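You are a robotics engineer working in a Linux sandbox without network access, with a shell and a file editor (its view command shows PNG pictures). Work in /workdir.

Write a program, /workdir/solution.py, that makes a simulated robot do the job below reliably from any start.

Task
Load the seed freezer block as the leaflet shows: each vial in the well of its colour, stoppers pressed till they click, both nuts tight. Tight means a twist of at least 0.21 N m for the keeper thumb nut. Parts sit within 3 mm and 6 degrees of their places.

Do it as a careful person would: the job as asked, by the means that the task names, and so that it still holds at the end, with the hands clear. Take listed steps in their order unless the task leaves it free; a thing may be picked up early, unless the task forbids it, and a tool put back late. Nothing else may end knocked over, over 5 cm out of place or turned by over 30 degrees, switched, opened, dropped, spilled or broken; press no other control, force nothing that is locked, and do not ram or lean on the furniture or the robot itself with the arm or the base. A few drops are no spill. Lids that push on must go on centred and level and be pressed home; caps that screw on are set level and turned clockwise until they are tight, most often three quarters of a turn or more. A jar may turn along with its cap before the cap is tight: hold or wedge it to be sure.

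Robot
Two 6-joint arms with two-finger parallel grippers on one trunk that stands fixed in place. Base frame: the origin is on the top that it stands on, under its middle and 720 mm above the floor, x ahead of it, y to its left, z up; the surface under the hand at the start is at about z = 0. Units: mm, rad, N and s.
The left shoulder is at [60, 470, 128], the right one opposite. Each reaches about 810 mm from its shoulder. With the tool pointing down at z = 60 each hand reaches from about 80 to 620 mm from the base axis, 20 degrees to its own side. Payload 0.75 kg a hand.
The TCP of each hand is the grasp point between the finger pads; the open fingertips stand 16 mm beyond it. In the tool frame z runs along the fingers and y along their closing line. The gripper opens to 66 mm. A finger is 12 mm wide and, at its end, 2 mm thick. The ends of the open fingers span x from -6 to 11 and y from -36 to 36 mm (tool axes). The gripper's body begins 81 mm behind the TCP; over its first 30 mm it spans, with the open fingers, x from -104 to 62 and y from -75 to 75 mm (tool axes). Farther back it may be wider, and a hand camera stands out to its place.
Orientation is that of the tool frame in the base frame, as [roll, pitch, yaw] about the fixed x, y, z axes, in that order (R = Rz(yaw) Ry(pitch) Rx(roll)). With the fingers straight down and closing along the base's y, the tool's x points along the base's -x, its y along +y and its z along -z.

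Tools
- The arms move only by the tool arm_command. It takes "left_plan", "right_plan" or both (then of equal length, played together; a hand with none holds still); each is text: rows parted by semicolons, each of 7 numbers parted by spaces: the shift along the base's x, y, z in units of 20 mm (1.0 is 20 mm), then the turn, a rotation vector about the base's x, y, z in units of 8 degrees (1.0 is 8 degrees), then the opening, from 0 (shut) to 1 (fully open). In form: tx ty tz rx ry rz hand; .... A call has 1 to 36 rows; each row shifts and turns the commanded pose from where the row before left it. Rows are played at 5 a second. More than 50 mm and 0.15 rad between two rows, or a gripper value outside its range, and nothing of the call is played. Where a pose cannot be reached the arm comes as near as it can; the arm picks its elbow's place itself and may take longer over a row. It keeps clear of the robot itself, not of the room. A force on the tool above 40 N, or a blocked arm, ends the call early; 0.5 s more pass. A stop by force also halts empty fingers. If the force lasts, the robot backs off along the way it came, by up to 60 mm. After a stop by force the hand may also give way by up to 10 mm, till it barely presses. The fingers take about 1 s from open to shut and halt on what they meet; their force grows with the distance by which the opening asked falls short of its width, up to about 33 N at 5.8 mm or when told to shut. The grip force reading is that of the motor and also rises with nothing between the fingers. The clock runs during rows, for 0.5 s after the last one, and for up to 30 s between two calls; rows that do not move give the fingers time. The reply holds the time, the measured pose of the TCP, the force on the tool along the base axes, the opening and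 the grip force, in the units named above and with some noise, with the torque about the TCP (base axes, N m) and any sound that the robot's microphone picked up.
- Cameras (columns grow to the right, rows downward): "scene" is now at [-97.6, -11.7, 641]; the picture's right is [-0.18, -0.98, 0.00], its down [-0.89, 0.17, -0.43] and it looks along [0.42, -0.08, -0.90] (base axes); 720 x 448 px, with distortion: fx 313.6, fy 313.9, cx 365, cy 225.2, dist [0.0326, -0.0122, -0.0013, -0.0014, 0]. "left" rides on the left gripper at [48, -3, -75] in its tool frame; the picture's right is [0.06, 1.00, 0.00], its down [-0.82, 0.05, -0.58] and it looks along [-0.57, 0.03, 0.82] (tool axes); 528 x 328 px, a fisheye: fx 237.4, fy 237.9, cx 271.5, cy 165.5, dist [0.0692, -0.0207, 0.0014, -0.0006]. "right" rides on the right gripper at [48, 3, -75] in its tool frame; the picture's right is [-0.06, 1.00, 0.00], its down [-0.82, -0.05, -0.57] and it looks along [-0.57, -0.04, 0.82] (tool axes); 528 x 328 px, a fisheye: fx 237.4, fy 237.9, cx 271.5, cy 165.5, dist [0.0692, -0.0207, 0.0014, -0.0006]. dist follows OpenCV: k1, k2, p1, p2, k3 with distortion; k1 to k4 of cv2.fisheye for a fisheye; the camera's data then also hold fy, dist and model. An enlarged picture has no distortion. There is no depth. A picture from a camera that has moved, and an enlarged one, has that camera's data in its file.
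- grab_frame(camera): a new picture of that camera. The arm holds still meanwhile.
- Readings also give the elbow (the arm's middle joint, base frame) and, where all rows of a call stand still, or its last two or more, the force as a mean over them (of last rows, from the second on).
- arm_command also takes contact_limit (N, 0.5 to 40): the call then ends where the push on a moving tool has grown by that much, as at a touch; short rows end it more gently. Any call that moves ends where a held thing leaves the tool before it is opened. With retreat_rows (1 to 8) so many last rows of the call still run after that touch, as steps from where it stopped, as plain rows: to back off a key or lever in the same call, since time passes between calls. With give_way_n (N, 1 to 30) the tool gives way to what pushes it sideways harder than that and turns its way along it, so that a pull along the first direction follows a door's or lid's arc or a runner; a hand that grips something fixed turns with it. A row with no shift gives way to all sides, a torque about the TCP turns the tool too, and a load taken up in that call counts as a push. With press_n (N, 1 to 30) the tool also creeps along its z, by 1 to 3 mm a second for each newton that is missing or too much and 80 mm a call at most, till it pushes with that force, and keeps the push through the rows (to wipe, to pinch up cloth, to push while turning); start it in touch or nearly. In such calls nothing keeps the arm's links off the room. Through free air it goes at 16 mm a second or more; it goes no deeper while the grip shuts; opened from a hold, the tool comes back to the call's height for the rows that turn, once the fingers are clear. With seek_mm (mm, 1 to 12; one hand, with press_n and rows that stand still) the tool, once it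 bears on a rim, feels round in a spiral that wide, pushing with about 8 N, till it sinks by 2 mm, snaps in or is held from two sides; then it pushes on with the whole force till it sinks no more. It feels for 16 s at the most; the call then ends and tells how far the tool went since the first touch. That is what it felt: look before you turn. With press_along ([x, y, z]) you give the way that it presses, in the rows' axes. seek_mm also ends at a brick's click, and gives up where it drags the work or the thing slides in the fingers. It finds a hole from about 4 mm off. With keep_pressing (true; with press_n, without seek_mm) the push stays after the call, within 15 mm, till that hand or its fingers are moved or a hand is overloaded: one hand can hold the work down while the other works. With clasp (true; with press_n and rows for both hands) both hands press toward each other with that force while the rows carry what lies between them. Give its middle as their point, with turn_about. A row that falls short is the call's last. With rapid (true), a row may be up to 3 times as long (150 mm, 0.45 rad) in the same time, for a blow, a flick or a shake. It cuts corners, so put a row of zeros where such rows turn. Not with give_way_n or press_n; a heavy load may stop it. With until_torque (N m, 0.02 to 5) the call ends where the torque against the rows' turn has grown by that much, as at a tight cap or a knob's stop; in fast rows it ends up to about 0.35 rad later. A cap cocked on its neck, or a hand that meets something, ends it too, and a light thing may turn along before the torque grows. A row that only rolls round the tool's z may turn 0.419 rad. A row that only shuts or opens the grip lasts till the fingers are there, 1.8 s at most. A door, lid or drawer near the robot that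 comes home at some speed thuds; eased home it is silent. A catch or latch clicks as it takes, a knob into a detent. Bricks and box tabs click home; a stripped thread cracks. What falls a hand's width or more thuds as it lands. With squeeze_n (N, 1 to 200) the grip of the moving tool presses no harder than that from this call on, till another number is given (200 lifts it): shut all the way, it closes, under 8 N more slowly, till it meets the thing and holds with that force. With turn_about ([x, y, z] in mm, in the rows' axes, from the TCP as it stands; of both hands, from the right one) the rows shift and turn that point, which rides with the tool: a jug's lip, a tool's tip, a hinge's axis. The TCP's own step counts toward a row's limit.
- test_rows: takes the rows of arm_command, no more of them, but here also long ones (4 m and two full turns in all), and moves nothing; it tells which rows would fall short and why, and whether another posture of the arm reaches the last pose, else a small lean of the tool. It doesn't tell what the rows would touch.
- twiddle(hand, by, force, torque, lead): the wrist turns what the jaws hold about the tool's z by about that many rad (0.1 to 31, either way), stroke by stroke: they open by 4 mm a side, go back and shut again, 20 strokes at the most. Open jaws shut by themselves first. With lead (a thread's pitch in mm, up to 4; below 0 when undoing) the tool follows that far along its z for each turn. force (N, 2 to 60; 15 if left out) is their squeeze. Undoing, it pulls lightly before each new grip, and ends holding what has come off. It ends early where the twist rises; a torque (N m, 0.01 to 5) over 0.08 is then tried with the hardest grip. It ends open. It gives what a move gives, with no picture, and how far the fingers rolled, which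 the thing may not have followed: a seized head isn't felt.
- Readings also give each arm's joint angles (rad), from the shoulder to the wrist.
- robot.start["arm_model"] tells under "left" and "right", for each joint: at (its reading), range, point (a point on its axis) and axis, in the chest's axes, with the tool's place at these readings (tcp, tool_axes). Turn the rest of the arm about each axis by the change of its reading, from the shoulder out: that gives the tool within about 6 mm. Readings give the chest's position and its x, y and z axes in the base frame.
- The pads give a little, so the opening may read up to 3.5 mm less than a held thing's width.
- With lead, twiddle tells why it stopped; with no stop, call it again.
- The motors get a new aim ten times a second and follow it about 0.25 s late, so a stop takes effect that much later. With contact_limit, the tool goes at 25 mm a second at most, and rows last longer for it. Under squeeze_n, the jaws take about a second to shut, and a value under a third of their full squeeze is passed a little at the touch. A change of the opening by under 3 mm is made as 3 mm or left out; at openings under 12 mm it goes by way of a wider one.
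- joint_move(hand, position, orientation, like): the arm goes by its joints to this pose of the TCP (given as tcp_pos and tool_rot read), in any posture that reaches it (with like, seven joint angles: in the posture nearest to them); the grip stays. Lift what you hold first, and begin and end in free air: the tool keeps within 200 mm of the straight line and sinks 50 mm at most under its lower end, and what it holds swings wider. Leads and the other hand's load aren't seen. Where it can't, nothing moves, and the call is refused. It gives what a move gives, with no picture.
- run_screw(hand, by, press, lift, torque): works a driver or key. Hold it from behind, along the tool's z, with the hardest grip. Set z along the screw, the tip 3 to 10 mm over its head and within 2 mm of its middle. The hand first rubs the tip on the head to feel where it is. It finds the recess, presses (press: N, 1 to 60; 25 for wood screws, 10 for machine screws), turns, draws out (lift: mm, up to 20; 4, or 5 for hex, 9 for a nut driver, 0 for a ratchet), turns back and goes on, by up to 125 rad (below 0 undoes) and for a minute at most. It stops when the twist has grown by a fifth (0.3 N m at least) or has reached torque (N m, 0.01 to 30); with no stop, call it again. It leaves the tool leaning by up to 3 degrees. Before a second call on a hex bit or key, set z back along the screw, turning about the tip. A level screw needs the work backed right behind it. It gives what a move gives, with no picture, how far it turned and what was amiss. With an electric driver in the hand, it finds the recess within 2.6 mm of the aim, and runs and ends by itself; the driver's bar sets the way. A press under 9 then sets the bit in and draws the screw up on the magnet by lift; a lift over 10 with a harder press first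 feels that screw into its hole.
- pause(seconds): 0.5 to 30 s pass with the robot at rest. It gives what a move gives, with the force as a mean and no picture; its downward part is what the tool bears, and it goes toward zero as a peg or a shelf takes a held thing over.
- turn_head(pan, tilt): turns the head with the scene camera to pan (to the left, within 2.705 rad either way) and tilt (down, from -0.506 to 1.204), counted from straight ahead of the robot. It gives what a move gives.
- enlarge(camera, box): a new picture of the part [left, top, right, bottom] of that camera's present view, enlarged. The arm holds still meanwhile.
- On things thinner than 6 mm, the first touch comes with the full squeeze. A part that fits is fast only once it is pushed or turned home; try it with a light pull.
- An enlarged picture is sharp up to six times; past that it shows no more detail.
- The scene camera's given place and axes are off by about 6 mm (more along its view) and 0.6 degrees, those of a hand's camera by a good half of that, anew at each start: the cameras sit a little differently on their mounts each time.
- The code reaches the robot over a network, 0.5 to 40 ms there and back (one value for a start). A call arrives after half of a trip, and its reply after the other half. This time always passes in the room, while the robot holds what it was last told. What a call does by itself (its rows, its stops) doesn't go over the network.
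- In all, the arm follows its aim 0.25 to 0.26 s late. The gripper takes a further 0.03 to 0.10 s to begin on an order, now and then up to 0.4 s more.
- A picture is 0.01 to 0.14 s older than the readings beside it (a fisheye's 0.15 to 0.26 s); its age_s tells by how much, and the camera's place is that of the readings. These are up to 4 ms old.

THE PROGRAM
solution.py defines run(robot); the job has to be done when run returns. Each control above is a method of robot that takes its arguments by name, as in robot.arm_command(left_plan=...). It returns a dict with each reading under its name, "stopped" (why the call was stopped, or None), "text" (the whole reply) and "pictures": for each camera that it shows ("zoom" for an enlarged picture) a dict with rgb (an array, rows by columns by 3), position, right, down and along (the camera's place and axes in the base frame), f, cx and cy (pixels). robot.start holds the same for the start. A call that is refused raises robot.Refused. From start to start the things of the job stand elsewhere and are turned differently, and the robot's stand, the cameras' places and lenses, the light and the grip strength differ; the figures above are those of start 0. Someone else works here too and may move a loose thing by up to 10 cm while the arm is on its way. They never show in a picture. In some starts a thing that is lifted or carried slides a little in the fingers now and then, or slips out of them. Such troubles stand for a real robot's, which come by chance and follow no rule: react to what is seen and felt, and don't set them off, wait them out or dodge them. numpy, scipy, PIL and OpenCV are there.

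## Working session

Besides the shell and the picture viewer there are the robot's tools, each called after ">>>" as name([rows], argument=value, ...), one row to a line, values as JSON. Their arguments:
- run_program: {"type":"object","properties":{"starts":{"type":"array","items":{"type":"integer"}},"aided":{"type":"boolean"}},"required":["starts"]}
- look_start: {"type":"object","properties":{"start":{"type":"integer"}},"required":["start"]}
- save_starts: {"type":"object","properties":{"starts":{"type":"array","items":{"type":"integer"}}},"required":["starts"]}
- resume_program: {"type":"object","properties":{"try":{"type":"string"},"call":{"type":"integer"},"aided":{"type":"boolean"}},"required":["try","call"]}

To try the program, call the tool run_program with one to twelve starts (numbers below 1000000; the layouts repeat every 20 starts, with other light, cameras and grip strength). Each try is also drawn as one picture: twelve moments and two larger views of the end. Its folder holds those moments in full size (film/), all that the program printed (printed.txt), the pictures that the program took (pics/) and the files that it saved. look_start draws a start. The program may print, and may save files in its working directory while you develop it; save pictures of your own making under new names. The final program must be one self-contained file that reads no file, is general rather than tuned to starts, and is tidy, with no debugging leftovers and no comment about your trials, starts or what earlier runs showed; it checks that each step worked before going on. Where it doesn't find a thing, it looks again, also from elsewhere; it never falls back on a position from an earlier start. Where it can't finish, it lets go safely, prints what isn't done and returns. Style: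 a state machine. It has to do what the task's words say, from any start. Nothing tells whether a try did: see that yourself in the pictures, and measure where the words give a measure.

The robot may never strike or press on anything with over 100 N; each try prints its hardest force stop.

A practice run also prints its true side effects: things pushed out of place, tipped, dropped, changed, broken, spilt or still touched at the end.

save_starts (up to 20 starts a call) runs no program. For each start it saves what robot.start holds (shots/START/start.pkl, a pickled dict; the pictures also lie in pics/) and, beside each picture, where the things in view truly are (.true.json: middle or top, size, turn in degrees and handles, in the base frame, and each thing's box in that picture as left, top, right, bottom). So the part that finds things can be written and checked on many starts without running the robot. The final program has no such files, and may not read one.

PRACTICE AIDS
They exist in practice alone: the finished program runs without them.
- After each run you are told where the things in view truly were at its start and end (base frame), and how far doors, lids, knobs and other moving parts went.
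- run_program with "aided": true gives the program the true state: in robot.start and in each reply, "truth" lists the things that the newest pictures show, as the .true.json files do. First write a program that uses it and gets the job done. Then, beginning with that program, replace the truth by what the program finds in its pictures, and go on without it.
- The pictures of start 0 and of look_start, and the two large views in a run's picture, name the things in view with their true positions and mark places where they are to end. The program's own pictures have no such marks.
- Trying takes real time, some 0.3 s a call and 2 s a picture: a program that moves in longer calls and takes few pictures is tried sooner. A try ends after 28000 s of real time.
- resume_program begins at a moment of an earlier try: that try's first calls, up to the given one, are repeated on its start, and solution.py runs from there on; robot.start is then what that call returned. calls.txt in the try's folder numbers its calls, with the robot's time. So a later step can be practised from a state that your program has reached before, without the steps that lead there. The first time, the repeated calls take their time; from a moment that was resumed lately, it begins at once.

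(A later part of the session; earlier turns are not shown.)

```bash
cd /workdir && cat src/25_head.py src/30_edges.py src/40_arm.py
```

```text
def mosaic(whole, tiles):
    """One picture from enlarged parts of a whole one, each brought to the exposure of the whole."""
    f = min(tile["f"] for tile in tiles)
    low = f * np.min([-np.array([tile["cx"], tile["cy"]]) / tile["f"] for tile in tiles], 0)
    high = f * np.max([(np.array(tile["rgb"].shape[1::-1]) - [tile["cx"], tile["cy"]]) / tile["f"] for tile in tiles], 0)
    width, height = (high - low).astype(int)
    rgb = np.zeros((height, width, 3), np.float32)
    for tile in tiles:
        centre, scale = np.array([tile["cx"], tile["cy"]]), f / tile["f"]
        rows, columns = np.mgrid[:tile["rgb"].shape[0]:6, :tile["rgb"].shape[1]:6]
        rays = np.stack([columns - centre[0], rows - centre[1], np.full(rows.shape, tile["f"])], -1)
        ratios = (sample(whole["rgb"], lens_pixels(whole, rays)) + 1.0) / (tile["rgb"][rows, columns] + 1.0)
        placing = np.column_stack([scale * np.eye(2), scale * (0.5 - centre) - low - 0.5])
        cv2.warpAffine((tile["rgb"] * np.median(ratios, (0, 1))).astype(np.float32), placing, (width, height), rgb,
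                       borderMode=cv2.BORDER_TRANSPARENT)
    return dict(tiles[0], rgb=rgb, f=f, cx=-low[0], cy=-low[1])


def survey_picture(robot, pan):
    """A sharp picture of the table from the scene camera."""
    robot.turn_head(pan=pan, tilt=1.0)
    whole = robot.grab_frame(camera="scene")["pictures"]["scene"]
    boxes = [[left, top, left + 200, top + 125] for top in (60, 178, 296) for left in (75, 265, 455)]
    return mosaic(whole, [robot.enlarge(camera="scene", box=box)["pictures"]["zoom"] for box in boxes])


# ---------------------------------------------------------------- fitting outlines to pictures
#
# An outline is an array of edge points, one a row: place (3), direction along the edge (3)
# and the colour step to expect across it (3, all zero where any step will do). The step is
# counted from the right of the edge's direction to its left, as the camera sees it.

def edges(points, tangents, step=(0, 0, 0)):
    points = np.asarray(points, float)
    return np.hstack([points, np.broadcast_to(tangents, points.shape), np.broadcast_to(step, points.shape)])


def circle_points(radius, z, count=48, centre=(0, 0)):
    angles = np.linspace(0, 2 * np.pi, count, endpoint=False)
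    return np.column_stack([centre[0] + radius * np.cos(angles), centre[1] + radius * np.sin(angles),
                            np.full(count, float(z))])


def circle_edges(radius, z, count=48, centre=(0, 0), step=(0, 0, 0)):
    """A level circle; the step leads from its outside to its inside."""
    return edges(circle_points(radius, z, count, centre), np.cross(UP, circle_points(1, 0, count)), step)


def straight_edges(start, end, count, step=(0, 0, 0)):
    start, end = np.asarray(start, float), np.asarray(end, float)
    return edges(start + np.linspace(0.06, 0.94, count)[:, None] * (end - start), unit(end - start), step)


def near_arc(radius, z, eye, step=(0, 0, 0), count=64):
    """The part of a cylinder's girth that faces the eye."""
    arc = circle_edges(radius, z, count, step=step)
    return arc[arc[:, :2] @ eye[:2] > radius * (radius + 0.12 * np.linalg.norm(eye[:2]))]


def far_arc(radius, z, eye, count):
    arc = circle_edges(radius, z, count)
    return arc[arc[:, :2] @ eye[:2] < radius ** 2]


def flanks(radius, low, high, eye, count, step=(0, 0, 0)):
    """The two sides of a cylinder as the eye sees them; the step leads into the cylinder."""
    spread = np.arccos(min(1.0, radius / (np.linalg.norm(eye[:2]) + 1e-9)))
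    bearing = np.arctan2(eye[1], eye[0])
    right, left = (radius * np.array([np.cos(bearing + s), np.sin(bearing + s)]) for s in (spread, -spread))
    return np.vstack([straight_edges([*right, low], [*right, high], count, step),
                      straight_edges([*left, high], [*left, low], count, step)])


def colour_step(name):
    """The direction in which the colour changes from something grey to a printed colour."""
    if name not in TINTS:
        return np.zeros(3)
    colour = np.exp([TINTS[name][0], 0, TINTS[name][1]])
    return unit(colour - colour.mean())


def rings_outline(eye):
    return np.vstack([circle_edges(RING_RADIUS, BLOCK_TOP, 48, centre, colour_step(name)) for name, centre in WELLS.items()])


def placed(rows, where):
    return np.hstack([carry(where, rows[:, :3]), rows[:, 3:6] @ where[:3, :3].T, rows[:, 6:]])


def bevel_edges(radius, z, eye, count):
    """The part of a 45 degree bevel's lower rim that the eye sees."""
    rim = circle_edges(radius, z, count)
    return rim[(unit(eye - rim[:, :3]) * (rim[:, :3] * [1, 1, 0] / radius + UP)).sum(1) > 0.1]


def stud_outline(eye):
    """The threaded end of a stud, and its shoulder as it shows through the plate."""
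    bevel, sides = bevel_edges(2.7, STUD_TOP - 0.8, eye, 32), int(3 + 30 * np.linalg.norm(unit(eye - STUD_TOP * UP)[:2]))
    return np.vstack([circle_edges(2, STUD_TOP, 32), bevel[bevel[:, :2] @ eye[:2] < 0],
                      flanks(2.95, NUT_SEATED + 0.5, STUD_TOP - 1.5, eye, sides), near_arc(5.6, STUD_SHOULDER, eye, count=40)])


def block_outline(eye):
    studs = [placed(stud_outline(eye - (*stud, 0))[::3], flat_pose(*stud)) for stud in STUDS]
    return np.vstack([rings_outline(eye), box_outline(BLOCK_HALF, 0, BLOCK_TOP, eye, 4.0), *studs])


def vial_outline(colour, eye):
    (low, high), step = LABEL_SPAN, colour_step(colour)
    sides = int(2 + 24 * np.linalg.norm(unit(eye - 36 * UP)[:2]))
    return np.vstack([near_arc(12.1, low, eye, step), near_arc(12.1, high, eye, -step),
                      flanks(12.1, low, high, eye, sides, step), far_arc(12.1, high, eye, count=32),
                      far_arc(12, VIAL_HEIGHT, eye, count=48)])


def cartridge_outline(eye):
    top = HEIGHTS["cartridge"]
    return np.vstack([near_arc(12, 0.5, eye), circle_edges(12, top - 1, 48), flanks(12, 2, top - 2, eye, 28)])


def stopper_outline(eye):
    (plug, _, _), (radius, low, high) = SHAPES["stopper"]
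    tip = near_arc(plug, 2, eye)
    past_cap = tip[:, :3] + (low - 2) / (eye[2] - 2) * (eye - tip[:, :3])
    return np.vstack([circle_edges(radius - 1, high, 64), bevel_edges(radius, high - 1, eye, 64),
                      near_arc(radius, low, eye, count=96), flanks(radius, low, high - 1, eye, 5),
                      tip[np.linalg.norm(past_cap[:, :2], axis=1) > radius + 0.5]])


def nut_outline(eye):
    radius, low, high = SHAPES["nut"][1]
    return np.vstack([circle_edges(radius - 0.2, high, 72), near_arc(radius, low, eye, count=72),
                      circle_edges(3.5, high, 28, step=-unit(np.ones(3))), flanks(radius, low, high, eye, 5)])


def box_corners(half, z):
    return np.array([[half[0], half[1], z], [-half[0], half[1], z], [-half[0], -half[1], z], [half[0], -half[1], z]])


def box_hull(half, low, high):
    return np.vstack([box_corners(half, low), box_corners(half, high)])


def box_outline(half, low, high, eye, spacing, step=(0, 0, 0)):
    """The silhouette's level edges of a box seen from above; the step leads into the box."""
    top, parts = box_corners(half, high), []
    for start, end in zip(top, np.roll(top, -1, 0)):
        faces_eye = np.cross(end - start, UP) @ (eye - start) > 0
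        drop = (high - low) * faces_eye * UP
        parts.append(straight_edges(start - drop, end - drop, int(np.linalg.norm(end - start) / spacing) + 2, step))
    return np.vstack(parts)


def plate_outline(eye):
    darker = -unit(np.ones(3))
    handle = box_outline(HANDLE_HALF, PLATE_THICKNESS, HEIGHTS["plate"], eye, 2.0, darker)
    holes = [circle_edges(3.75, PLATE_THICKNESS, 16, centre) for centre in STUDS]
    return np.vstack([box_outline(PLATE_HALF, PLATE_THICKNESS, PLATE_THICKNESS, eye, 4.0), handle, *holes])


def rack_outline(eye):
    return box_outline(RACK_HALF, 0, RACK_TOP, eye, 4.0, unit(np.array([1, 0.4, 0])))


def leaflet_outline(eye):
    left, right = np.outer((1, -1), (0, LEAFLET_HALF[0], 0))
    slope, paper = about(1, LEAFLET_LEAN) @ (60 * UP), unit(np.array([1, 0.7, 0.7]))
    return np.vstack([straight_edges(left, right, 80, paper), straight_edges(right, right + slope, 16, paper),
                      straight_edges(left + slope, left, 16, paper)])


OUTLINES = {"rack": rack_outline, "leaflet": leaflet_outline, "plate": plate_outline,
            "cartridge": cartridge_outline, "stopper": stopper_outline, "nut": nut_outline,
            **{f"{colour} vial": partial(vial_outline, colour) for colour in COLOURS}}


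@dataclass
class Fit:
    """The pose of a body as a picture shows it."""
    pose: np.ndarray
    information: np.ndarray     # of a small pose in the body's axes, from the picture alone
    share: float                # of the edge points in sight, those that were found
    count: int


def outline_in_view(view, outline, where):
    """An outline's points at a pose: the rows, their pixels and the normals (to the left) there."""
    rows = outline(carry(inverse(where), view.eye))
    pixels = view.pixels(carry(where, rows[:, :3]))
    along = unit(view.pixels(carry(where, rows[:, :3] + 0.1 * rows[:, 3:6])) - pixels)
    return rows, pixels, np.column_stack([along[:, 1], -along[:, 0]])


def step_strength(before, after, expected):
    """How strongly the colour changes, against the brightness, and in the expected way if given."""
    change = (after - before) / (0.5 * (before + after).mean(-1, keepdims=True) + 25)
    signed = (change * expected).sum(-1)
    return np.where(np.abs(expected).sum(-1) > 0, 1.3 * signed, np.linalg.norm(change, axis=-1))


def search_outline(view, outline, where, shifts, blur):
    """The best of some shifts (base axes) of a body, by the edges under its outline."""
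    rows, pixels, normals = outline_in_view(view, outline, where)
    keep = slice(None, None, max(1, len(rows) // 120))
    rows, normals, points = rows[keep], normals[keep], carry(where, rows[keep, :3])
    pixels = view.pixels(points + shifts[:, None])
    image = cv2.GaussianBlur(view.rgb, (0, 0), max(0.5, 0.6 * blur))
    gap = max(1.5, blur) * normals
    strength = step_strength(sample(image, pixels - gap), sample(image, pixels + gap), rows[:, 6:])
    shown = view.shows(points) & view.inside(pixels)
    scores = (np.clip(strength, -0.05, 0.3) * shown).sum(1) / (shown.sum(1) + 0.15 * len(rows))
    return shifted(where, shifts[scores.argmax()])


def find_edges(view, pixels, normals, expected, reach):
    """For each edge point, how far along its normal the picture has an edge, and how clear it is."""
    offsets = np.arange(-np.ceil(reach) - 2, np.ceil(reach) + 2.1, 0.5)
    spots = pixels[:, None] + offsets[:, None] * normals[:, None]
    along = 1.2 * normals[:, None, ::-1] * [1, -1]
    profile = sum(sample(view.rgb, spots + k * along) for k in (-1, 0, 1)) / 3
    level = profile.mean(-1, keepdims=True).mean(1, keepdims=True) + 25
    change = (profile[:, 4:] - profile[:, :-4]) / level
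    strength = np.where(np.abs(expected).sum(-1)[:, None] > 0, 1.3 * (change * expected[:, None]).sum(-1),
                        np.linalg.norm(change, axis=-1))
    offsets = offsets[2:-2]
    peak = (strength[:, 1:-1] >= strength[:, :-2]) & (strength[:, 1:-1] > strength[:, 2:])
    merit = np.sqrt(np.maximum(strength[:, 1:-1], 0)) * peak * np.exp(-0.5 * (offsets[1:-1] / reach) ** 2)
    best, every = merit.argmax(1) + 1, np.arange(len(pixels))
    left, top, right = (strength[every, best + k] for k in (-1, 0, 1))
    finer = np.clip(0.5 * (left - right) / np.minimum(left - 2 * top + right, -1e-6), -0.5, 0.5)
    return offsets[best] + 0.5 * finer, top * peak[every, best - 1]


def fit_outline(view, outline, where, spread, reach, faintest=0.035):
    """Refines a body's pose. The spread is its uncertainty beforehand (shift and turn, body axes)."""
    prior, first = np.diag(1 / np.asarray(spread, float) ** 2), where
    fit = Fit(where, np.zeros((6, 6)), 0.0, 0)
    for span in np.maximum(reach * np.array([1, 0.7, 0.45, 0.3, 0.2, 0, 0]), 1.5):
        rows, pixels, normals = outline_in_view(view, outline, where)
        shown = view.shows(carry(where, rows[:, :3]))
        if shown.sum() < 12:
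            return Fit(where, np.zeros((6, 6)), 0.0, 0)
        rows, pixels, normals = rows[shown], pixels[shown], normals[shown]
        offsets, strength = find_edges(view, pixels, normals, rows[:, 6:], span)
        nudges = small_pose(np.diag([0.1, 0.1, 0.1, 1e-3, 1e-3, 1e-3]))
        moved = view.pixels(carry(where @ nudges, rows[:, :3])) - pixels
        slopes = (moved * normals).sum(-1).T / [0.1, 0.1, 0.1, 1e-3, 1e-3, 1e-3]
        noise = max(0.5, 0.3 * span)
        away, change = pose_vector(inverse(first) @ where), np.zeros(6)
        for _ in range(5):
            misses = offsets - slopes @ change
            weights = (strength > faintest) / (1 + (misses / noise) ** 2) / (2.5 * noise) ** 2
            information = slopes.T @ (weights[:, None] * slopes)
            change = np.linalg.solve(information + prior, slopes.T @ (weights * offsets) - prior @ away)
        where = where @ small_pose(change)
        scale = view.f / np.linalg.norm(where[:3, 3] - view.eye)
        found = (strength > faintest) & (np.abs(misses) < max(1.0, 0.35 * scale))
        fit = Fit(where, information, found.mean(), int(found.sum()))
    return fit


def shift_grid(reach, step, axes):
    """A round grid of shifts in the plane of two directions."""
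    ticks = np.arange(-np.floor(reach / step), np.floor(reach / step) + 1) * step
    grid = np.stack(np.meshgrid(ticks, ticks), -1).reshape(-1, 2)
    return grid[np.linalg.norm(grid, axis=1) <= reach] @ np.asarray(axes, float)


def locate(view, outline, where, reach, spread, axes=np.eye(3)[:2]):
    """Finds a body up to reach from where it is expected, and fits it there."""
    scale = view.f / np.linalg.norm(where[:3, 3] - view.eye)
    step = max(0.7, reach / 14)
    where = search_outline(view, outline, where, shift_grid(reach, step, axes), 0.8 * step * scale)
    return fit_outline(view, outline, where, spread, max(3.0, 1.6 * step * scale))


def best_fit(view, outline, where, reach, spread, axes=np.eye(3)[:2], variants=(pose(),)):
    """Fits a body where it is expected, unless a search around there, or around variants of that pose, does better."""
    fits = [fit_outline(view, outline, where, spread, 6)]
    fits += [locate(view, outline, where @ variant, reach, spread, axes) for variant in variants]
    best = np.argmax([fit.count * fit.share * (1.0 if number else 1.15) for number, fit in enumerate(fits)])
    return fit_outline(view, outline, fits[best].pose, spread, 4)


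# ---------------------------------------------------------------- the arms

FULL_OPENING = 66.0
# Cuts through a finger, in the tool's axes: z, least x, greatest x, thickness.
FINGER_SECTIONS = np.array([(16.0, -4.0, 9.0, 2.5), (-42.0, -18.0, 22.0, 27.0), (-70.0, -18.0, 22.0, 27.0)])

# The joints are springs with dry friction, which grows with the weight that they bear.
STIFFNESS = np.array([150.0, 140.0, 215.0, 40.0, 90.0, 18.0])    # N m / rad
FRICTION = np.array([0.38, 1.2, 1.3, 0.085, 0.33, 0.04])          # N m
FRICTION_SHARE = np.array([0.0, 0.15, 0.0, 0.0, 0.0, 0.0])
UNDERRATED = np.array([0.0, 0.08, 0.0, 0.0, 0.0, 0.0])           # of the weight, what shows in the readings
SAG = np.array([0.0, 0.0028, 0.0016, 0.0, 0.0, 0.0])             # rad / N m of weight


def finger_hulls(width):
    """The corners of the two fingers, in the tool's axes."""
    return [np.array([(x, side * (width / 2 + y), z) for z, back, front, thick in FINGER_SECTIONS
                      for x in (back, front) for y in (0, thick)]) for side in (-1, 1)]


class Arm:
    """Moves one arm by its true tool pose, which is the reading corrected by the calibration."""

    # Calibration: joint offsets (6), give of the joints under their load (6), camera mount (6).
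    USUAL = np.r_[np.zeros(9), 0.004, 0.0055, np.zeros(7)]
    SPREAD = np.array([0.012, 0.012, 0.015, 0.035, 0.035, 0.035,
                       1e-5, 0.001, 0.002, 0.004, 0.004, 1e-5,
                       2.5, 2.5, 2.5, 0.006, 0.006, 0.006])

    def __init__(self, robot, side):
        self.robot, self.side, self.reply = robot, side, robot.start
        self.kin = Kinematics(robot.start["arm_model"][side], robot.start["chest position"])
        self.lens = robot.start["pictures"][side]
        self.mount = inverse(self.reading()) @ camera_pose(self.lens)
        self.errors = self.USUAL.copy()
        self.opening = min(self.read("grip_width"), FULL_OPENING)
        self.sounds = ""
        self.feel_aim()

    # readings

    def read(self, name):
        return self.reply[f"{self.side}_{name}"]

    def reading(self):
        return pose(self.read("tcp_pos"), Rotation.from_euler("xyz", self.read("tool_rot")).as_matrix())

    def motors(self):
        return self.kin.joints(self.reading())

    def motor_torques(self):
        """What the motors give beyond holding the arm's weight."""
        q = self.motors()
        wrist = self.kin.links(q)[1]
        return (UNDERRATED * self.kin.weight_torques(q) - self.kin.axes(q)[0] @ self.read("torque")
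                - self.kin.torques(q, wrist, np.array(self.read("wrist_force"))))

    # calibration

    def joint_errors(self, q, errors):
        return errors[:6] + errors[6:12] * self.kin.weight_torques(q)

    def true_tool(self, motors):
        return self.kin.tool(motors + self.joint_errors(motors, self.errors))

    def true_camera(self, motors, errors):
        return self.kin.tool(motors + self.joint_errors(motors, errors)) @ self.mount @ small_pose(errors[12:])

    def camera_mount(self):
        return self.mount @ small_pose(self.errors[12:])

    def tool(self):
        return self.true_tool(self.motors())

    def motors_for(self, tool):
        q = self.kin.joints(tool)
        return q - self.joint_errors(q - self.joint_errors(q, self.errors), self.errors)

    # pictures

    def look(self, points, solids=()):
        """An enlarged picture of some points, which the solids may hide."""
        tool = self.tool()
        camera = tool @ self.camera_mount()
        picture = self.robot.enlarge(camera=self.side, box=box_around(self.lens, carry(inverse(camera), points)))
        return HandView(picture["pictures"]["zoom"], camera, tool, self.read("grip_width"), solids)

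    # motion

    def call(self, control, **arguments):
        self.reply = getattr(self.robot, control)(**arguments)
        self.sounds += str(self.reply.get("heard") or "")
        return self.reply["stopped"]

    def friction(self, q):
        return FRICTION + FRICTION_SHARE * np.abs(self.kin.weight_torques(q))

    def command(self, q, torques):
        """The commanded joint angles with which the motors give these torques at these angles."""
        return q + torques / STIFFNESS - SAG * self.kin.weight_torques(q)

    def drag(self):
        """The part of the springs' torques that friction can bear; the motors' readings tell it roughly."""
        q, felt = self.motors(), self.motor_torques()
        springs = np.clip((self.aim - self.command(q, 0)) * STIFFNESS, felt - FRICTION, felt + FRICTION)
        return np.clip(springs, -self.friction(q), self.friction(q))

    def feel_aim(self):
        """Tells the command from the motors' torques, after the robot has set it by itself."""
        self.aim = self.command(self.motors(), self.motor_torques())

    def play(self, commands, **options):
        """Plays commanded joint angles, one set a row. Returns why it was stopped, if it was."""
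        rows, last = [], self.kin.tool(self.aim)
        for tool in self.kin.tool(np.array(commands)):
            step = np.r_[tool[:3, 3] - last[:3, 3], turn_vector(tool[:3, :3] @ last[:3, :3].T)]
            parts = int(max(np.linalg.norm(step[:3]) / 49, np.linalg.norm(step[3:]) / 0.145)) + 1
            row = np.r_[step[:3] / parts / 20, np.degrees(step[3:]) / parts / 8, self.opening / FULL_OPENING]
            rows += [" ".join(f"{v:.5f}" for v in row)] * parts
            last = tool
        for first in range(0, len(rows), 36):
            stopped = self.call("arm_command", **{f"{self.side}_plan": "; ".join(rows[first:first + 36])}, **options)
            if stopped:
                self.feel_aim()
                return stopped
        self.aim = np.array(commands[-1])
        return None

    def follow(self, tools, push=None, **options):
        """Goes through poses, leading each joint by as much as its friction holds it back.

        Without push the way is free. With it, the tool may bear on something, with these
        forces (one for all poses, or one for each).
        """
        tools, q, drag, commands = np.array(tools), self.motors(), self.drag(), []
        forces = np.broadcast_to(0.0 if push is None else push, (len(tools), 3))
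        for goal, tool, force in zip(self.motors_for(tools), tools, forces):
            drag = np.clip(drag + 8 * STIFFNESS * (goal - q), -self.friction(goal), self.friction(goal))
            commands.append(self.command(goal, drag + self.kin.torques(goal, tool[:3, 3], force)))
            q = goal
        stopped = self.play(commands + commands[-1:], **options)
        if push is None and not stopped:
            self.aim = self.command(self.motors(), self.drag())
        return stopped

    def go(self, tools, **options):
        """Follows poses to their end."""
        stopped = self.follow(tools, **options)
        if stopped:
            raise Trouble(f"the {self.side} arm was stopped by a force")
        if np.linalg.norm((self.tool() - tools[-1])[:3, 3]) > 25:
            raise Trouble(f"the {self.side} arm has fallen short")

    def move(self, goal, step=8.0, **options):
        self.go(line(self.tool(), goal, step), **options)

    def settle(self, goal, sideways=0.5, upright=1.5, point=(0, 0, 0), tries=5):
        """Brings a point of the tool to where it is at the goal."""
        for _ in range(tries):
            miss = carry(self.tool(), point) - carry(goal, point)
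            if np.linalg.norm(miss[:2]) < sideways and abs(miss[2]) < upright:
                break
            self.move(goal)

    def press(self, tool, force):
        """Bears down with a force, from a pose in touch. The joints' friction is taken to resist it."""
        q = self.motors_for(tool)
        torques = self.kin.torques(q, tool[:3, 3], -force * UP)
        return self.play([self.command(q, torques + self.friction(q) * np.tanh(torques / self.friction(q) / 2))] * 3)

    def wait(self, rows=1, **options):
        """Keeps the command, while the fingers go to their opening."""
        plan = "; ".join([f"0 0 0 0 0 0 {self.opening / FULL_OPENING:.4f}"] * rows)
        return self.call("arm_command", **{f"{self.side}_plan": plan}, **options)

    def open_to(self, width, rows=1, **options):
        self.opening = float(np.clip(width, 0, FULL_OPENING))
        return self.wait(rows, **options)
```

```bash
cd /workdir && cat src/45_calib.py src/50_world.py src/55_scan.py
```

```text
class Calibration:
    """Fits the arms' errors, the scene camera's pose and the block's pose to all views of the rings."""

    SCENE_SPREAD = np.array([5.0, 5.0, 7.0, 0.009, 0.009, 0.009])
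    SLOP = np.diag(np.array([0.35, 0.35, 0.35, 0.002, 0.002, 0.002]) ** 2)

    def __init__(self, arms):
        self.arms = list(arms)
        self.scene_error = np.zeros(6)
        self.block_places = []      # x, y and yaw; one more whenever the block turns out to have moved
        self.sightings = {source: [] for source in (*self.arms, "scene")}

    @property
    def block(self):
        return flat_pose(*self.block_places[-1])

    def new_block_place(self, where):
        self.block_places.append(np.array([where[0, 3], where[1, 3], yaw_of(where)]))

    def add(self, source, told, view, fit):
        """A sighting of the block. Told are an arm's motor angles, or the scene camera's given pose."""
        spread = np.linalg.inv(fit.information + 1e-4 * np.eye(6)) + self.SLOP
        self.sightings[source].append((told, inverse(view.camera) @ fit.pose, len(self.block_places) - 1,
                                       np.linalg.inv(np.linalg.cholesky(spread))))

    def misses(self, source, errors, places):
        if not self.sightings[source]:
            return np.zeros((0, 6))
        told, seen, place, whiten = (np.array(column) for column in zip(*self.sightings[source]))
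        cameras = told @ small_pose(errors) if source == "scene" else source.true_camera(told, errors)
        x, y, yaw = places[place].T
        blocks = pose(np.column_stack([x, y, 0 * x]), about(2, yaw))
        return (whiten @ pose_vector(inverse(blocks) @ cameras @ seen)[..., None])[..., 0]

    def solve(self):
        sources = [*self.arms, "scene"]
        values = np.concatenate([*(arm.errors for arm in self.arms), self.scene_error, *self.block_places])
        usual = np.concatenate([*(arm.USUAL for arm in self.arms), np.zeros(6), *self.block_places])
        spread = np.concatenate([*(arm.SPREAD for arm in self.arms), self.SCENE_SPREAD,
                                 np.tile([200.0, 200.0, 2.0], len(self.block_places))])

        def all_misses(v):
            *errors, places = np.split(v, [18, 36, 42])
            return np.vstack([self.misses(s, e, places.reshape(-1, 3)) for s, e in zip(sources, errors)])

        for _ in range(3):
            misses = all_misses(values)
            weights = np.repeat(1 / np.sqrt(1 + (misses ** 2).sum(1) / 30), 6)
            slopes = np.column_stack([(all_misses(values + 1e-3 * step) - misses).ravel() / 1e-3 * weights
                                      for step in np.diag(spread)])
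            values = values - spread * np.linalg.solve(
                slopes.T @ slopes + np.eye(len(values)), slopes.T @ (misses.ravel() * weights) + (values - usual) / spread)
        self.arms[0].errors, self.arms[1].errors, self.scene_error, places = np.split(values, [18, 36, 42])
        self.block_places = list(places.reshape(-1, 3))


# ---------------------------------------------------------------- what stands on the table

class Solid:
    """A box with rounded upright corners; all corner, it is a cylinder. A clear one is taken to hide nothing."""

    def __init__(self, where, half, low, high, corner=0.0, clear=False):
        self.pose = where @ pose((0, 0, (low + high) / 2))
        self.core = np.array([half[0] - corner, half[1] - corner, (high - low) / 2])
        self.corner, self.clear = corner, clear
        extent = np.abs(self.pose[:3, :3]) @ (self.core + [corner, corner, 0])
        self.bounds = self.pose[:3, 3] - extent, self.pose[:3, 3] + extent

    def distance(self, points):
        x, y, z = np.moveaxis(np.abs((points - self.pose[:3, 3]) @ self.pose[:3, :3]) - self.core, -1, 0)
        flat = np.hypot(np.maximum(x, 0), np.maximum(y, 0)) + np.minimum(np.maximum(x, y), 0) - self.corner
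        return np.hypot(np.maximum(flat, 0), np.maximum(z, 0)) + np.minimum(np.maximum(flat, z), 0)

    def hull(self):
        rim = circle_points(self.corner, 0, 12 if self.corner else 1)
        return carry(self.pose, (box_hull(self.core, -self.core[2], self.core[2])[:, None] + rim).reshape(-1, 3))


def cylinder(where, radius, low, high, clear=False):
    return Solid(where, (radius, radius), low, high, radius, clear)


def solids_of(kind, where):
    """The simple bodies that a thing is made of."""
    if kind == "block":
        studs = [cylinder(where @ flat_pose(*stud), *part) for stud in STUDS
                 for part in ((6.0, BLOCK_TOP, STUD_SHOULDER), (3.0, STUD_SHOULDER, STUD_TOP))]
        return [Solid(where, BLOCK_HALF, 0, BLOCK_TOP), *studs]
    if kind == "plate":
        return [Solid(where, PLATE_HALF, 0, PLATE_THICKNESS),
                Solid(where, HANDLE_HALF, PLATE_THICKNESS, HEIGHTS["plate"])]
    if kind == "rack":
        return [Solid(where, RACK_HALF, 0, RACK_TOP)]
    if kind == "leaflet":
        sheet = where @ pose(rotation=about(1, LEAFLET_LEAN))
        return [Solid(sheet, (2, LEAFLET_HALF[0]), 0, 2 * LEAFLET_HALF[1]),
                Solid(where @ pose((150, 0, 0)), (150, LEAFLET_HALF[0]), 0, 5)]
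    return [cylinder(where, *part) for part in SHAPES[kind]]


def robot_solids(arms):
    """The foot and the leaning pole of the scene camera, and the bases of the arms."""
    origin, pole = pose(), pose((0, 0, 150), about(1, -0.18))
    bases = [cylinder(flat_pose(*arm.kin.shoulder[:2]), *part) for arm in arms
             for part in ((107, 0, 14), (72, 0, 90), (55, 0, 160))]
    return [cylinder(origin, 55, 0, 65), Solid(origin, (38, 38), 0, 95, 6), cylinder(origin, 34, 0, 160),
            cylinder(pole, 22, 0, 420, clear=True), *bases]


def hulls_of(solids):
    return [solid.hull() for solid in solids if not solid.clear]


def distance_to(solids, points, most=20.0):
    """How far points are from the nearest solid, up to some distance."""
    flat = np.reshape(points, (-1, 3))
    x, y, z = flat.T.copy()
    distances = np.full(len(flat), most, float)
    for solid in solids:
        low, high = solid.bounds[0] - most, solid.bounds[1] + most
        near = np.flatnonzero((z < high[2]) & (x > low[0]) & (x < high[0]) & (y > low[1]) & (y < high[1]))
        distances[near] = np.minimum(distances[near], solid.distance(flat[near]))
    return distances.reshape(np.shape(points)[:-1])


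@dataclass(eq=False)
class Part:
    kind: str
    pose: np.ndarray
    colour: str = None      # of a vial's label

    @property
    def name(self):
        return f"{self.colour} {self.kind}" if self.colour else self.kind

    @property
    def middle(self):
        return carry(self.pose, HEIGHTS[self.kind] / 2 * UP)

    def solids(self):
        return solids_of(self.kind, self.pose)


class World:
    """Where everything was seen last."""

    def __init__(self, arms):
        self.robot_solids = robot_solids(arms)
        self.table = None       # a map of its top
        self.places = {}        # the poses of the block, the rack and the leaflet
        self.loose = []
        self.seated = []        # their poses are in the block's axes
        self.bad_poses = []     # of a tool, from which the present step has failed

    @property
    def block(self):
        return self.places["block"]

    def drag_block(self, stud, where):
        """Takes the block to have slid so that a stud is at a pose, while its far end has lagged behind."""
        x, y, _ = (where[:3, 3] - carry(self.block, (-stud[0], 0, 0))) * np.sign(stud[0])
        self.places["block"] = flat_pose(*where[:2, 3], np.arctan2(y, x)) @ flat_pose(-stud[0], 0)

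    def load_solids(self):
        return [solid for part in self.seated for solid in solids_of(part.kind, self.block @ part.pose)]

    def solids(self, without=()):
        """All obstacles but for some places, given by name, and some loose parts."""
        return (self.robot_solids + self.load_solids()
                + [solid for kind, where in self.places.items() if kind not in without for solid in solids_of(kind, where)]
                + [solid for part in self.loose if part not in without for solid in part.solids()])

    def nearest(self, name, place):
        """The loose parts of a name, the nearest first."""
        return sorted((part for part in self.loose if part.name == name), key=lambda part: np.linalg.norm(part.middle - place))

    def update(self, scan):
        """Takes in what a picture shows. A known part stays unless its place is plainly empty."""
        known = [part for part in self.loose if not scan.bare(part)]
        self.loose = list(known)
        for new in scan.parts():
            old = next((part for part in known if apart(part.pose, new.pose) < 20), None)
            stock = sum(step.name == new.name for step in STEPS)
            if old and old.name == new.name:
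                old.pose = new.pose
            elif not old and sum(part.name == new.name for part in known + self.seated) < stock:
                self.loose.append(new)




# ---------------------------------------------------------------- finding things

SHADES = {name: code for code, name in enumerate(["other", "hidden", "table", "wood", "grey", "white", *TINTS])}
GRID_STEP = 3.0
GRID = np.stack(np.meshgrid(np.arange(-90, 780, GRID_STEP), np.arange(-660, 660, GRID_STEP), [0.0], indexing="ij"),
                -1)[:, :, 0]


def shade_table():
    """The shade of each colour, for chromas from -2 to 2 in steps of 0.02."""
    tones = np.stack(np.meshgrid(*[np.linspace(-2, 2, 201)] * 2, indexing="ij"), -1) - GREY
    table = np.zeros(tones.shape[:2], np.uint8)
    for name, tint in {"table": chroma(TABLE_COLOUR), "wood": WOOD, **TINTS}.items():
        size, way = np.linalg.norm(tint - GREY), unit(tint - GREY)
        along, across = tones @ way, np.abs(tones @ [-way[1], way[0]])
        table[(along > 0.55 * size) & (along < 1.55 * size) & (across < 0.07 + 0.15 * along)] = SHADES[name]
    table[np.linalg.norm(tones - [0.03, -0.02], axis=-1) < 0.15] = SHADES["grey"]
    return table


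SHADE_TABLE = shade_table()


def shades_of(view):
    """Sorts a picture's pixels by colour, with the table as the measure of the light."""
    few = view.rgb[::5, ::5]
    red, blue = np.moveaxis(chroma(few), -1, 0)
    teal = (red > -0.5) & (red < -0.12) & (np.abs(blue + 0.1) < 0.18) & (view.covered[::5, ::5] == 0)
    gains = TABLE_COLOUR / np.median(few[teal], 0) if teal.mean() > 0.02 else 1.0
    rgb = view.rgb * np.float32(gains)
    red, blue = np.moveaxis(np.clip(np.round(chroma(rgb) / 0.02) + 100, 0, 200).astype(np.uint8), -1, 0)
    shades = SHADE_TABLE[red, blue]
    shades[rgb.max(-1) < 0.3 * TABLE_COLOUR[1]] = SHADES["grey"]
    shades[(shades == SHADES["grey"]) & (rgb[..., 1] > 1.2 * TABLE_COLOUR[1])] = SHADES["white"]
    shades[view.covered > 0] = SHADES["hidden"]
    return shades


def border_probes(values, half, gap):
    """Probes that ask for a map's values just inside a rectangle's border and for none just outside."""
    spots = np.array([(x, y) for x in (-1, -0.5, 0, 0.5, 1) for y in (-1, 1)] + [(-1, 0), (1, 0)])
    outward, rest = np.trunc(spots), 1 - values
    return ([(values, spot * half - gap * way) for spot, way in zip(spots, outward)]
            + [(rest, spot * half + gap * way) for spot, way in zip(spots, outward)])


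def kind_of_cap(view, top):
    """Tells a nut from a stopper by the dark hole in its top."""
    hole, face = (view.colours(carry(top, circle_points(radius, 0, 8))).mean(-1) for radius in (1.2, 7))
    return "nut" if np.median(hole) < 0.62 * np.median(face) else "stopper"


class Scan:
    """Searches a wide picture for things: by their colours first, then by their outlines."""

    def __init__(self, view, world, centre=(0, 0), reach=2000):
        self.view, self.world = view, world
        middle = (np.asarray(centre[:2]) - GRID[0, 0, :2]) / GRID_STEP
        self.window = tuple(slice(max(0, int(m - reach / GRID_STEP)), int(m + reach / GRID_STEP) + 1) for m in middle)
        self.grid = GRID[self.window]
        self.shades = shades_of(view)
        self.toward = unit((view.eye - self.grid) * [1, 1, 0])

    def shade_at(self, points):
        return self.view.look_up(self.shades, points, SHADES["hidden"])

    def layer(self, name, z):
        """A map of where a shade is seen, if it lies at some height."""
        return (self.shade_at(self.grid + z * UP) == SHADES[name]).astype(np.float32)

    def girdle(self, radius, angles, heights):
        """For each place on the grid, the shades on a cylinder there; the angle 0 faces the camera."""
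        return np.array([self.shade_at(self.grid + radius * self.toward @ about(2, angle) + z * UP)
                         for angle in angles for z in heights])

    def peaks(self, score, least, most):
        """The places of the highest peaks of a map."""
        score = ndimage.uniform_filter(score.astype(np.float32), 3)
        places = []
        while len(places) < most and score.max() > least:
            places.append(self.grid[np.unravel_index(score.argmax(), score.shape)])
            score[np.linalg.norm(self.grid - places[-1], axis=-1) < 18] = 0
        return places

    def best_placing(self, probes, yaws):
        """The flat pose at which probes, each a map and a point of the body, have their highest mean."""
        best, pad, (rows, columns) = (-np.inf, None), 80, self.grid.shape[:2]
        maps = {id(values): np.pad(values.astype(np.float32), pad) for values, _ in probes}
        for yaw in yaws:
            total = 0
            for values, point in probes:
                row, column = pad + np.round(about(2, yaw)[:2, :2] @ point / GRID_STEP).astype(int)
                total = total + maps[id(values)][row:row + rows, column:column + columns]
            if total.max() > best[0] * len(probes):
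                place = self.grid[np.unravel_index(total.argmax(), total.shape)]
                best = total.max() / len(probes), flat_pose(*place[:2], yaw)
        return best

    def hide(self, solids):
        mask = self.view.outline(hulls_of(solids), 2)
        self.view.covered |= mask
        self.shades[mask > 0] = SHADES["hidden"]

    def hide_block(self):
        self.hide(self.world.robot_solids + self.world.load_solids() + solids_of("block", self.world.block))

    def bare(self, part):
        """Whether the table shows where a part should be."""
        points = part.middle + circle_points(5, 0.25 * HEIGHTS[part.kind], 8)
        return np.mean(self.shade_at(points) == SHADES["table"]) > 0.8

    def fit(self, name, where, reach, turning=0.001):
        return locate(self.view, OUTLINES[name], where, reach, [8, 8, 0.5, 0.002, 0.002, turning])

    def fit_long(self, name, where, degrees):
        """Fits a thing that may also be turned by so many degrees."""
        yaws = np.radians(np.arange(-degrees, degrees + 1, 3))
        return max((self.fit(name, where @ flat_pose(0, 0, yaw), 12, 0.1) for yaw in yaws), key=lambda fit: fit.count)

    # the things that stay

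    def table(self):
        """A map of the table's top, short of its edges."""
        patches, count = ndimage.label(ndimage.binary_opening(self.layer("table", 0), iterations=2))
        sizes = np.bincount(patches.ravel())[patches]
        cells = np.argwhere((patches > 0) & (sizes > 400))[:, ::-1].astype(np.int32)
        if not len(cells):
            return None
        top = cv2.fillConvexPoly(np.zeros(patches.shape, np.uint8), cv2.convexHull(cells), 1)
        return ndimage.binary_erosion(top, iterations=5)

    def block(self):
        level = self.shade_at(self.grid + BLOCK_TOP * UP)
        radii = GRID_STEP * np.hypot(*np.mgrid[-7:8, -7:8])
        ring = ((radii > 12.5) & (radii < 20.5)).astype(np.float32)
        probes = [(cv2.filter2D((level == SHADES[name]).astype(np.float32), -1, ring / ring.sum()), WELLS[name])
                  for name in TINTS]
        score, where = self.best_placing(probes, np.radians(np.arange(0, 360, 3)))
        return where if score > 0.15 else None

    def rack(self):
        score, where = self.best_placing(border_probes(ndimage.uniform_filter(self.layer("wood", RACK_TOP), 3), RACK_HALF, 5),
                                    np.radians(np.arange(0, 180, 2)))
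        return self.fit_long("rack", where, 6).pose if score > 0.7 else None

    def leaflet(self):
        self.hide_block()
        paper = ndimage.uniform_filter(self.layer("white", 0) + self.layer("grey", 0), 3)
        table, half = 1 - paper, LEAFLET_HALF[0]
        foot = np.linspace(-0.95, 0.95, 12) * half
        probes = ([(paper, (7, y)) for y in foot] + [(table, (-7, y)) for y in foot]
                  + [(values, (x, side * (half + out))) for x in (15, 30) for side in (-1, 1)
                     for values, out in ((paper, -9), (table, 15))])
        score, where = self.best_placing(probes, np.radians(np.arange(-40, 41, 1.5)))
        return self.fit_long("leaflet", where, 6).pose if score > 0.72 else None

    # the loose parts

    def floor(self, place):
        """The height at which a part stands at a place."""
        rack = self.world.places.get("rack")
        return RACK_FLOOR * bool(rack is not None and solids_of("rack", rack)[0].distance(place + 5 * UP) < 0)

    def vials(self, free):
        labels = self.girdle(12, np.linspace(-0.9, 0.9, 5), (26, 34, 42, 50))
        beside = self.girdle(24, (-1.9, -1.4, 1.4, 1.9), (30, 46))
        for colour in TINTS:
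            score = (labels == SHADES[colour]).mean(0) - (beside == SHADES[colour]).mean(0)
            for place in self.peaks(score * free, 0.35, 5):
                fit = self.fit(f"{colour} vial", pose(place + self.floor(place) * UP), 8)
                if fit.share > 0.5:
                    yield Part("vial", fit.pose, colour)
                    break

    def cartridges(self, free):
        side = np.isin(self.girdle(12, (-0.7, 0, 0.7), (6, 16, 62)), [SHADES["white"], SHADES["grey"]]).mean(0)
        top = (self.girdle(7, np.arange(6) * np.pi / 3, [HEIGHTS["cartridge"]]) == SHADES["white"]).mean(0)
        beside = (self.girdle(24, (-1.6, 1.6), (30, 50, 68)) == SHADES["white"]).mean(0)
        fits = [self.fit("cartridge", pose(place + self.floor(place) * UP), 8)
                for place in self.peaks((side * top - 0.3 * beside) * free, 0.45, 10)]
        best = max(fits, key=lambda fit: fit.count, default=None)
        if best and best.share > 0.6:
            yield Part("cartridge", best.pose)

    def plates(self, free):
        light = self.view.colours(self.grid + 19 * UP).mean(-1)
        dark = (light < 0.8 * ndimage.uniform_filter(light, 21)) * self.layer("grey", 19) * free
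        dark = ndimage.uniform_filter(dark, 3)
        rest = (1 - dark) * free
        probes = ([(dark, (x, 0)) for x in np.linspace(-28, 28, 8)]
                  + [(rest, (x, y)) for x in (-20, 0, 20) for y in (-24, 24)] + [(rest, (x, 0)) for x in (-52, 52)])
        score, where = self.best_placing(probes, np.radians(np.arange(0, 180, 6)))
        if score > 0.8:
            fit = self.fit_long("plate", where, 18)
            if fit.share > 0.5:
                yield Part("plate", fit.pose)

    def caps(self, free):
        """Stoppers and nuts."""
        angles = np.arange(8) * np.pi / 4
        top = self.girdle(8, angles, [17])
        score = (top == SHADES["grey"]).sum(0) / np.maximum((top != SHADES["hidden"]).sum(0), 5)
        score -= 0.6 * (self.girdle(24, angles, [12]) == SHADES["grey"]).mean(0)
        for place in self.peaks(score * free, 0.55, 20):
            fit = self.fit("nut", pose(place), 6)
            kind = kind_of_cap(self.view, fit.pose @ pose(HEIGHTS["nut"] * UP))
            if kind == "stopper":
                fit = self.fit(kind, pose(place), 6)
            if fit.share > 0.6 and fit.count > 40:
                yield Part(kind, fit.pose)

    def parts(self):
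        """All loose parts in sight. Each hides what lies behind it from the searches that follow."""
        fixed = self.world.solids(without=["rack", *self.world.loose])
        free = self.world.table[self.window] & (distance_to(fixed, self.grid + 3 * UP) > 8)
        self.hide_block()
        found = []
        for search in (self.vials, self.plates, self.cartridges, self.caps):
            for part in search(free):
                found.append(part)
                self.hide(part.solids())
                free = free & (distance_to(part.solids(), self.grid + 3 * UP) > 8)
        return found
```

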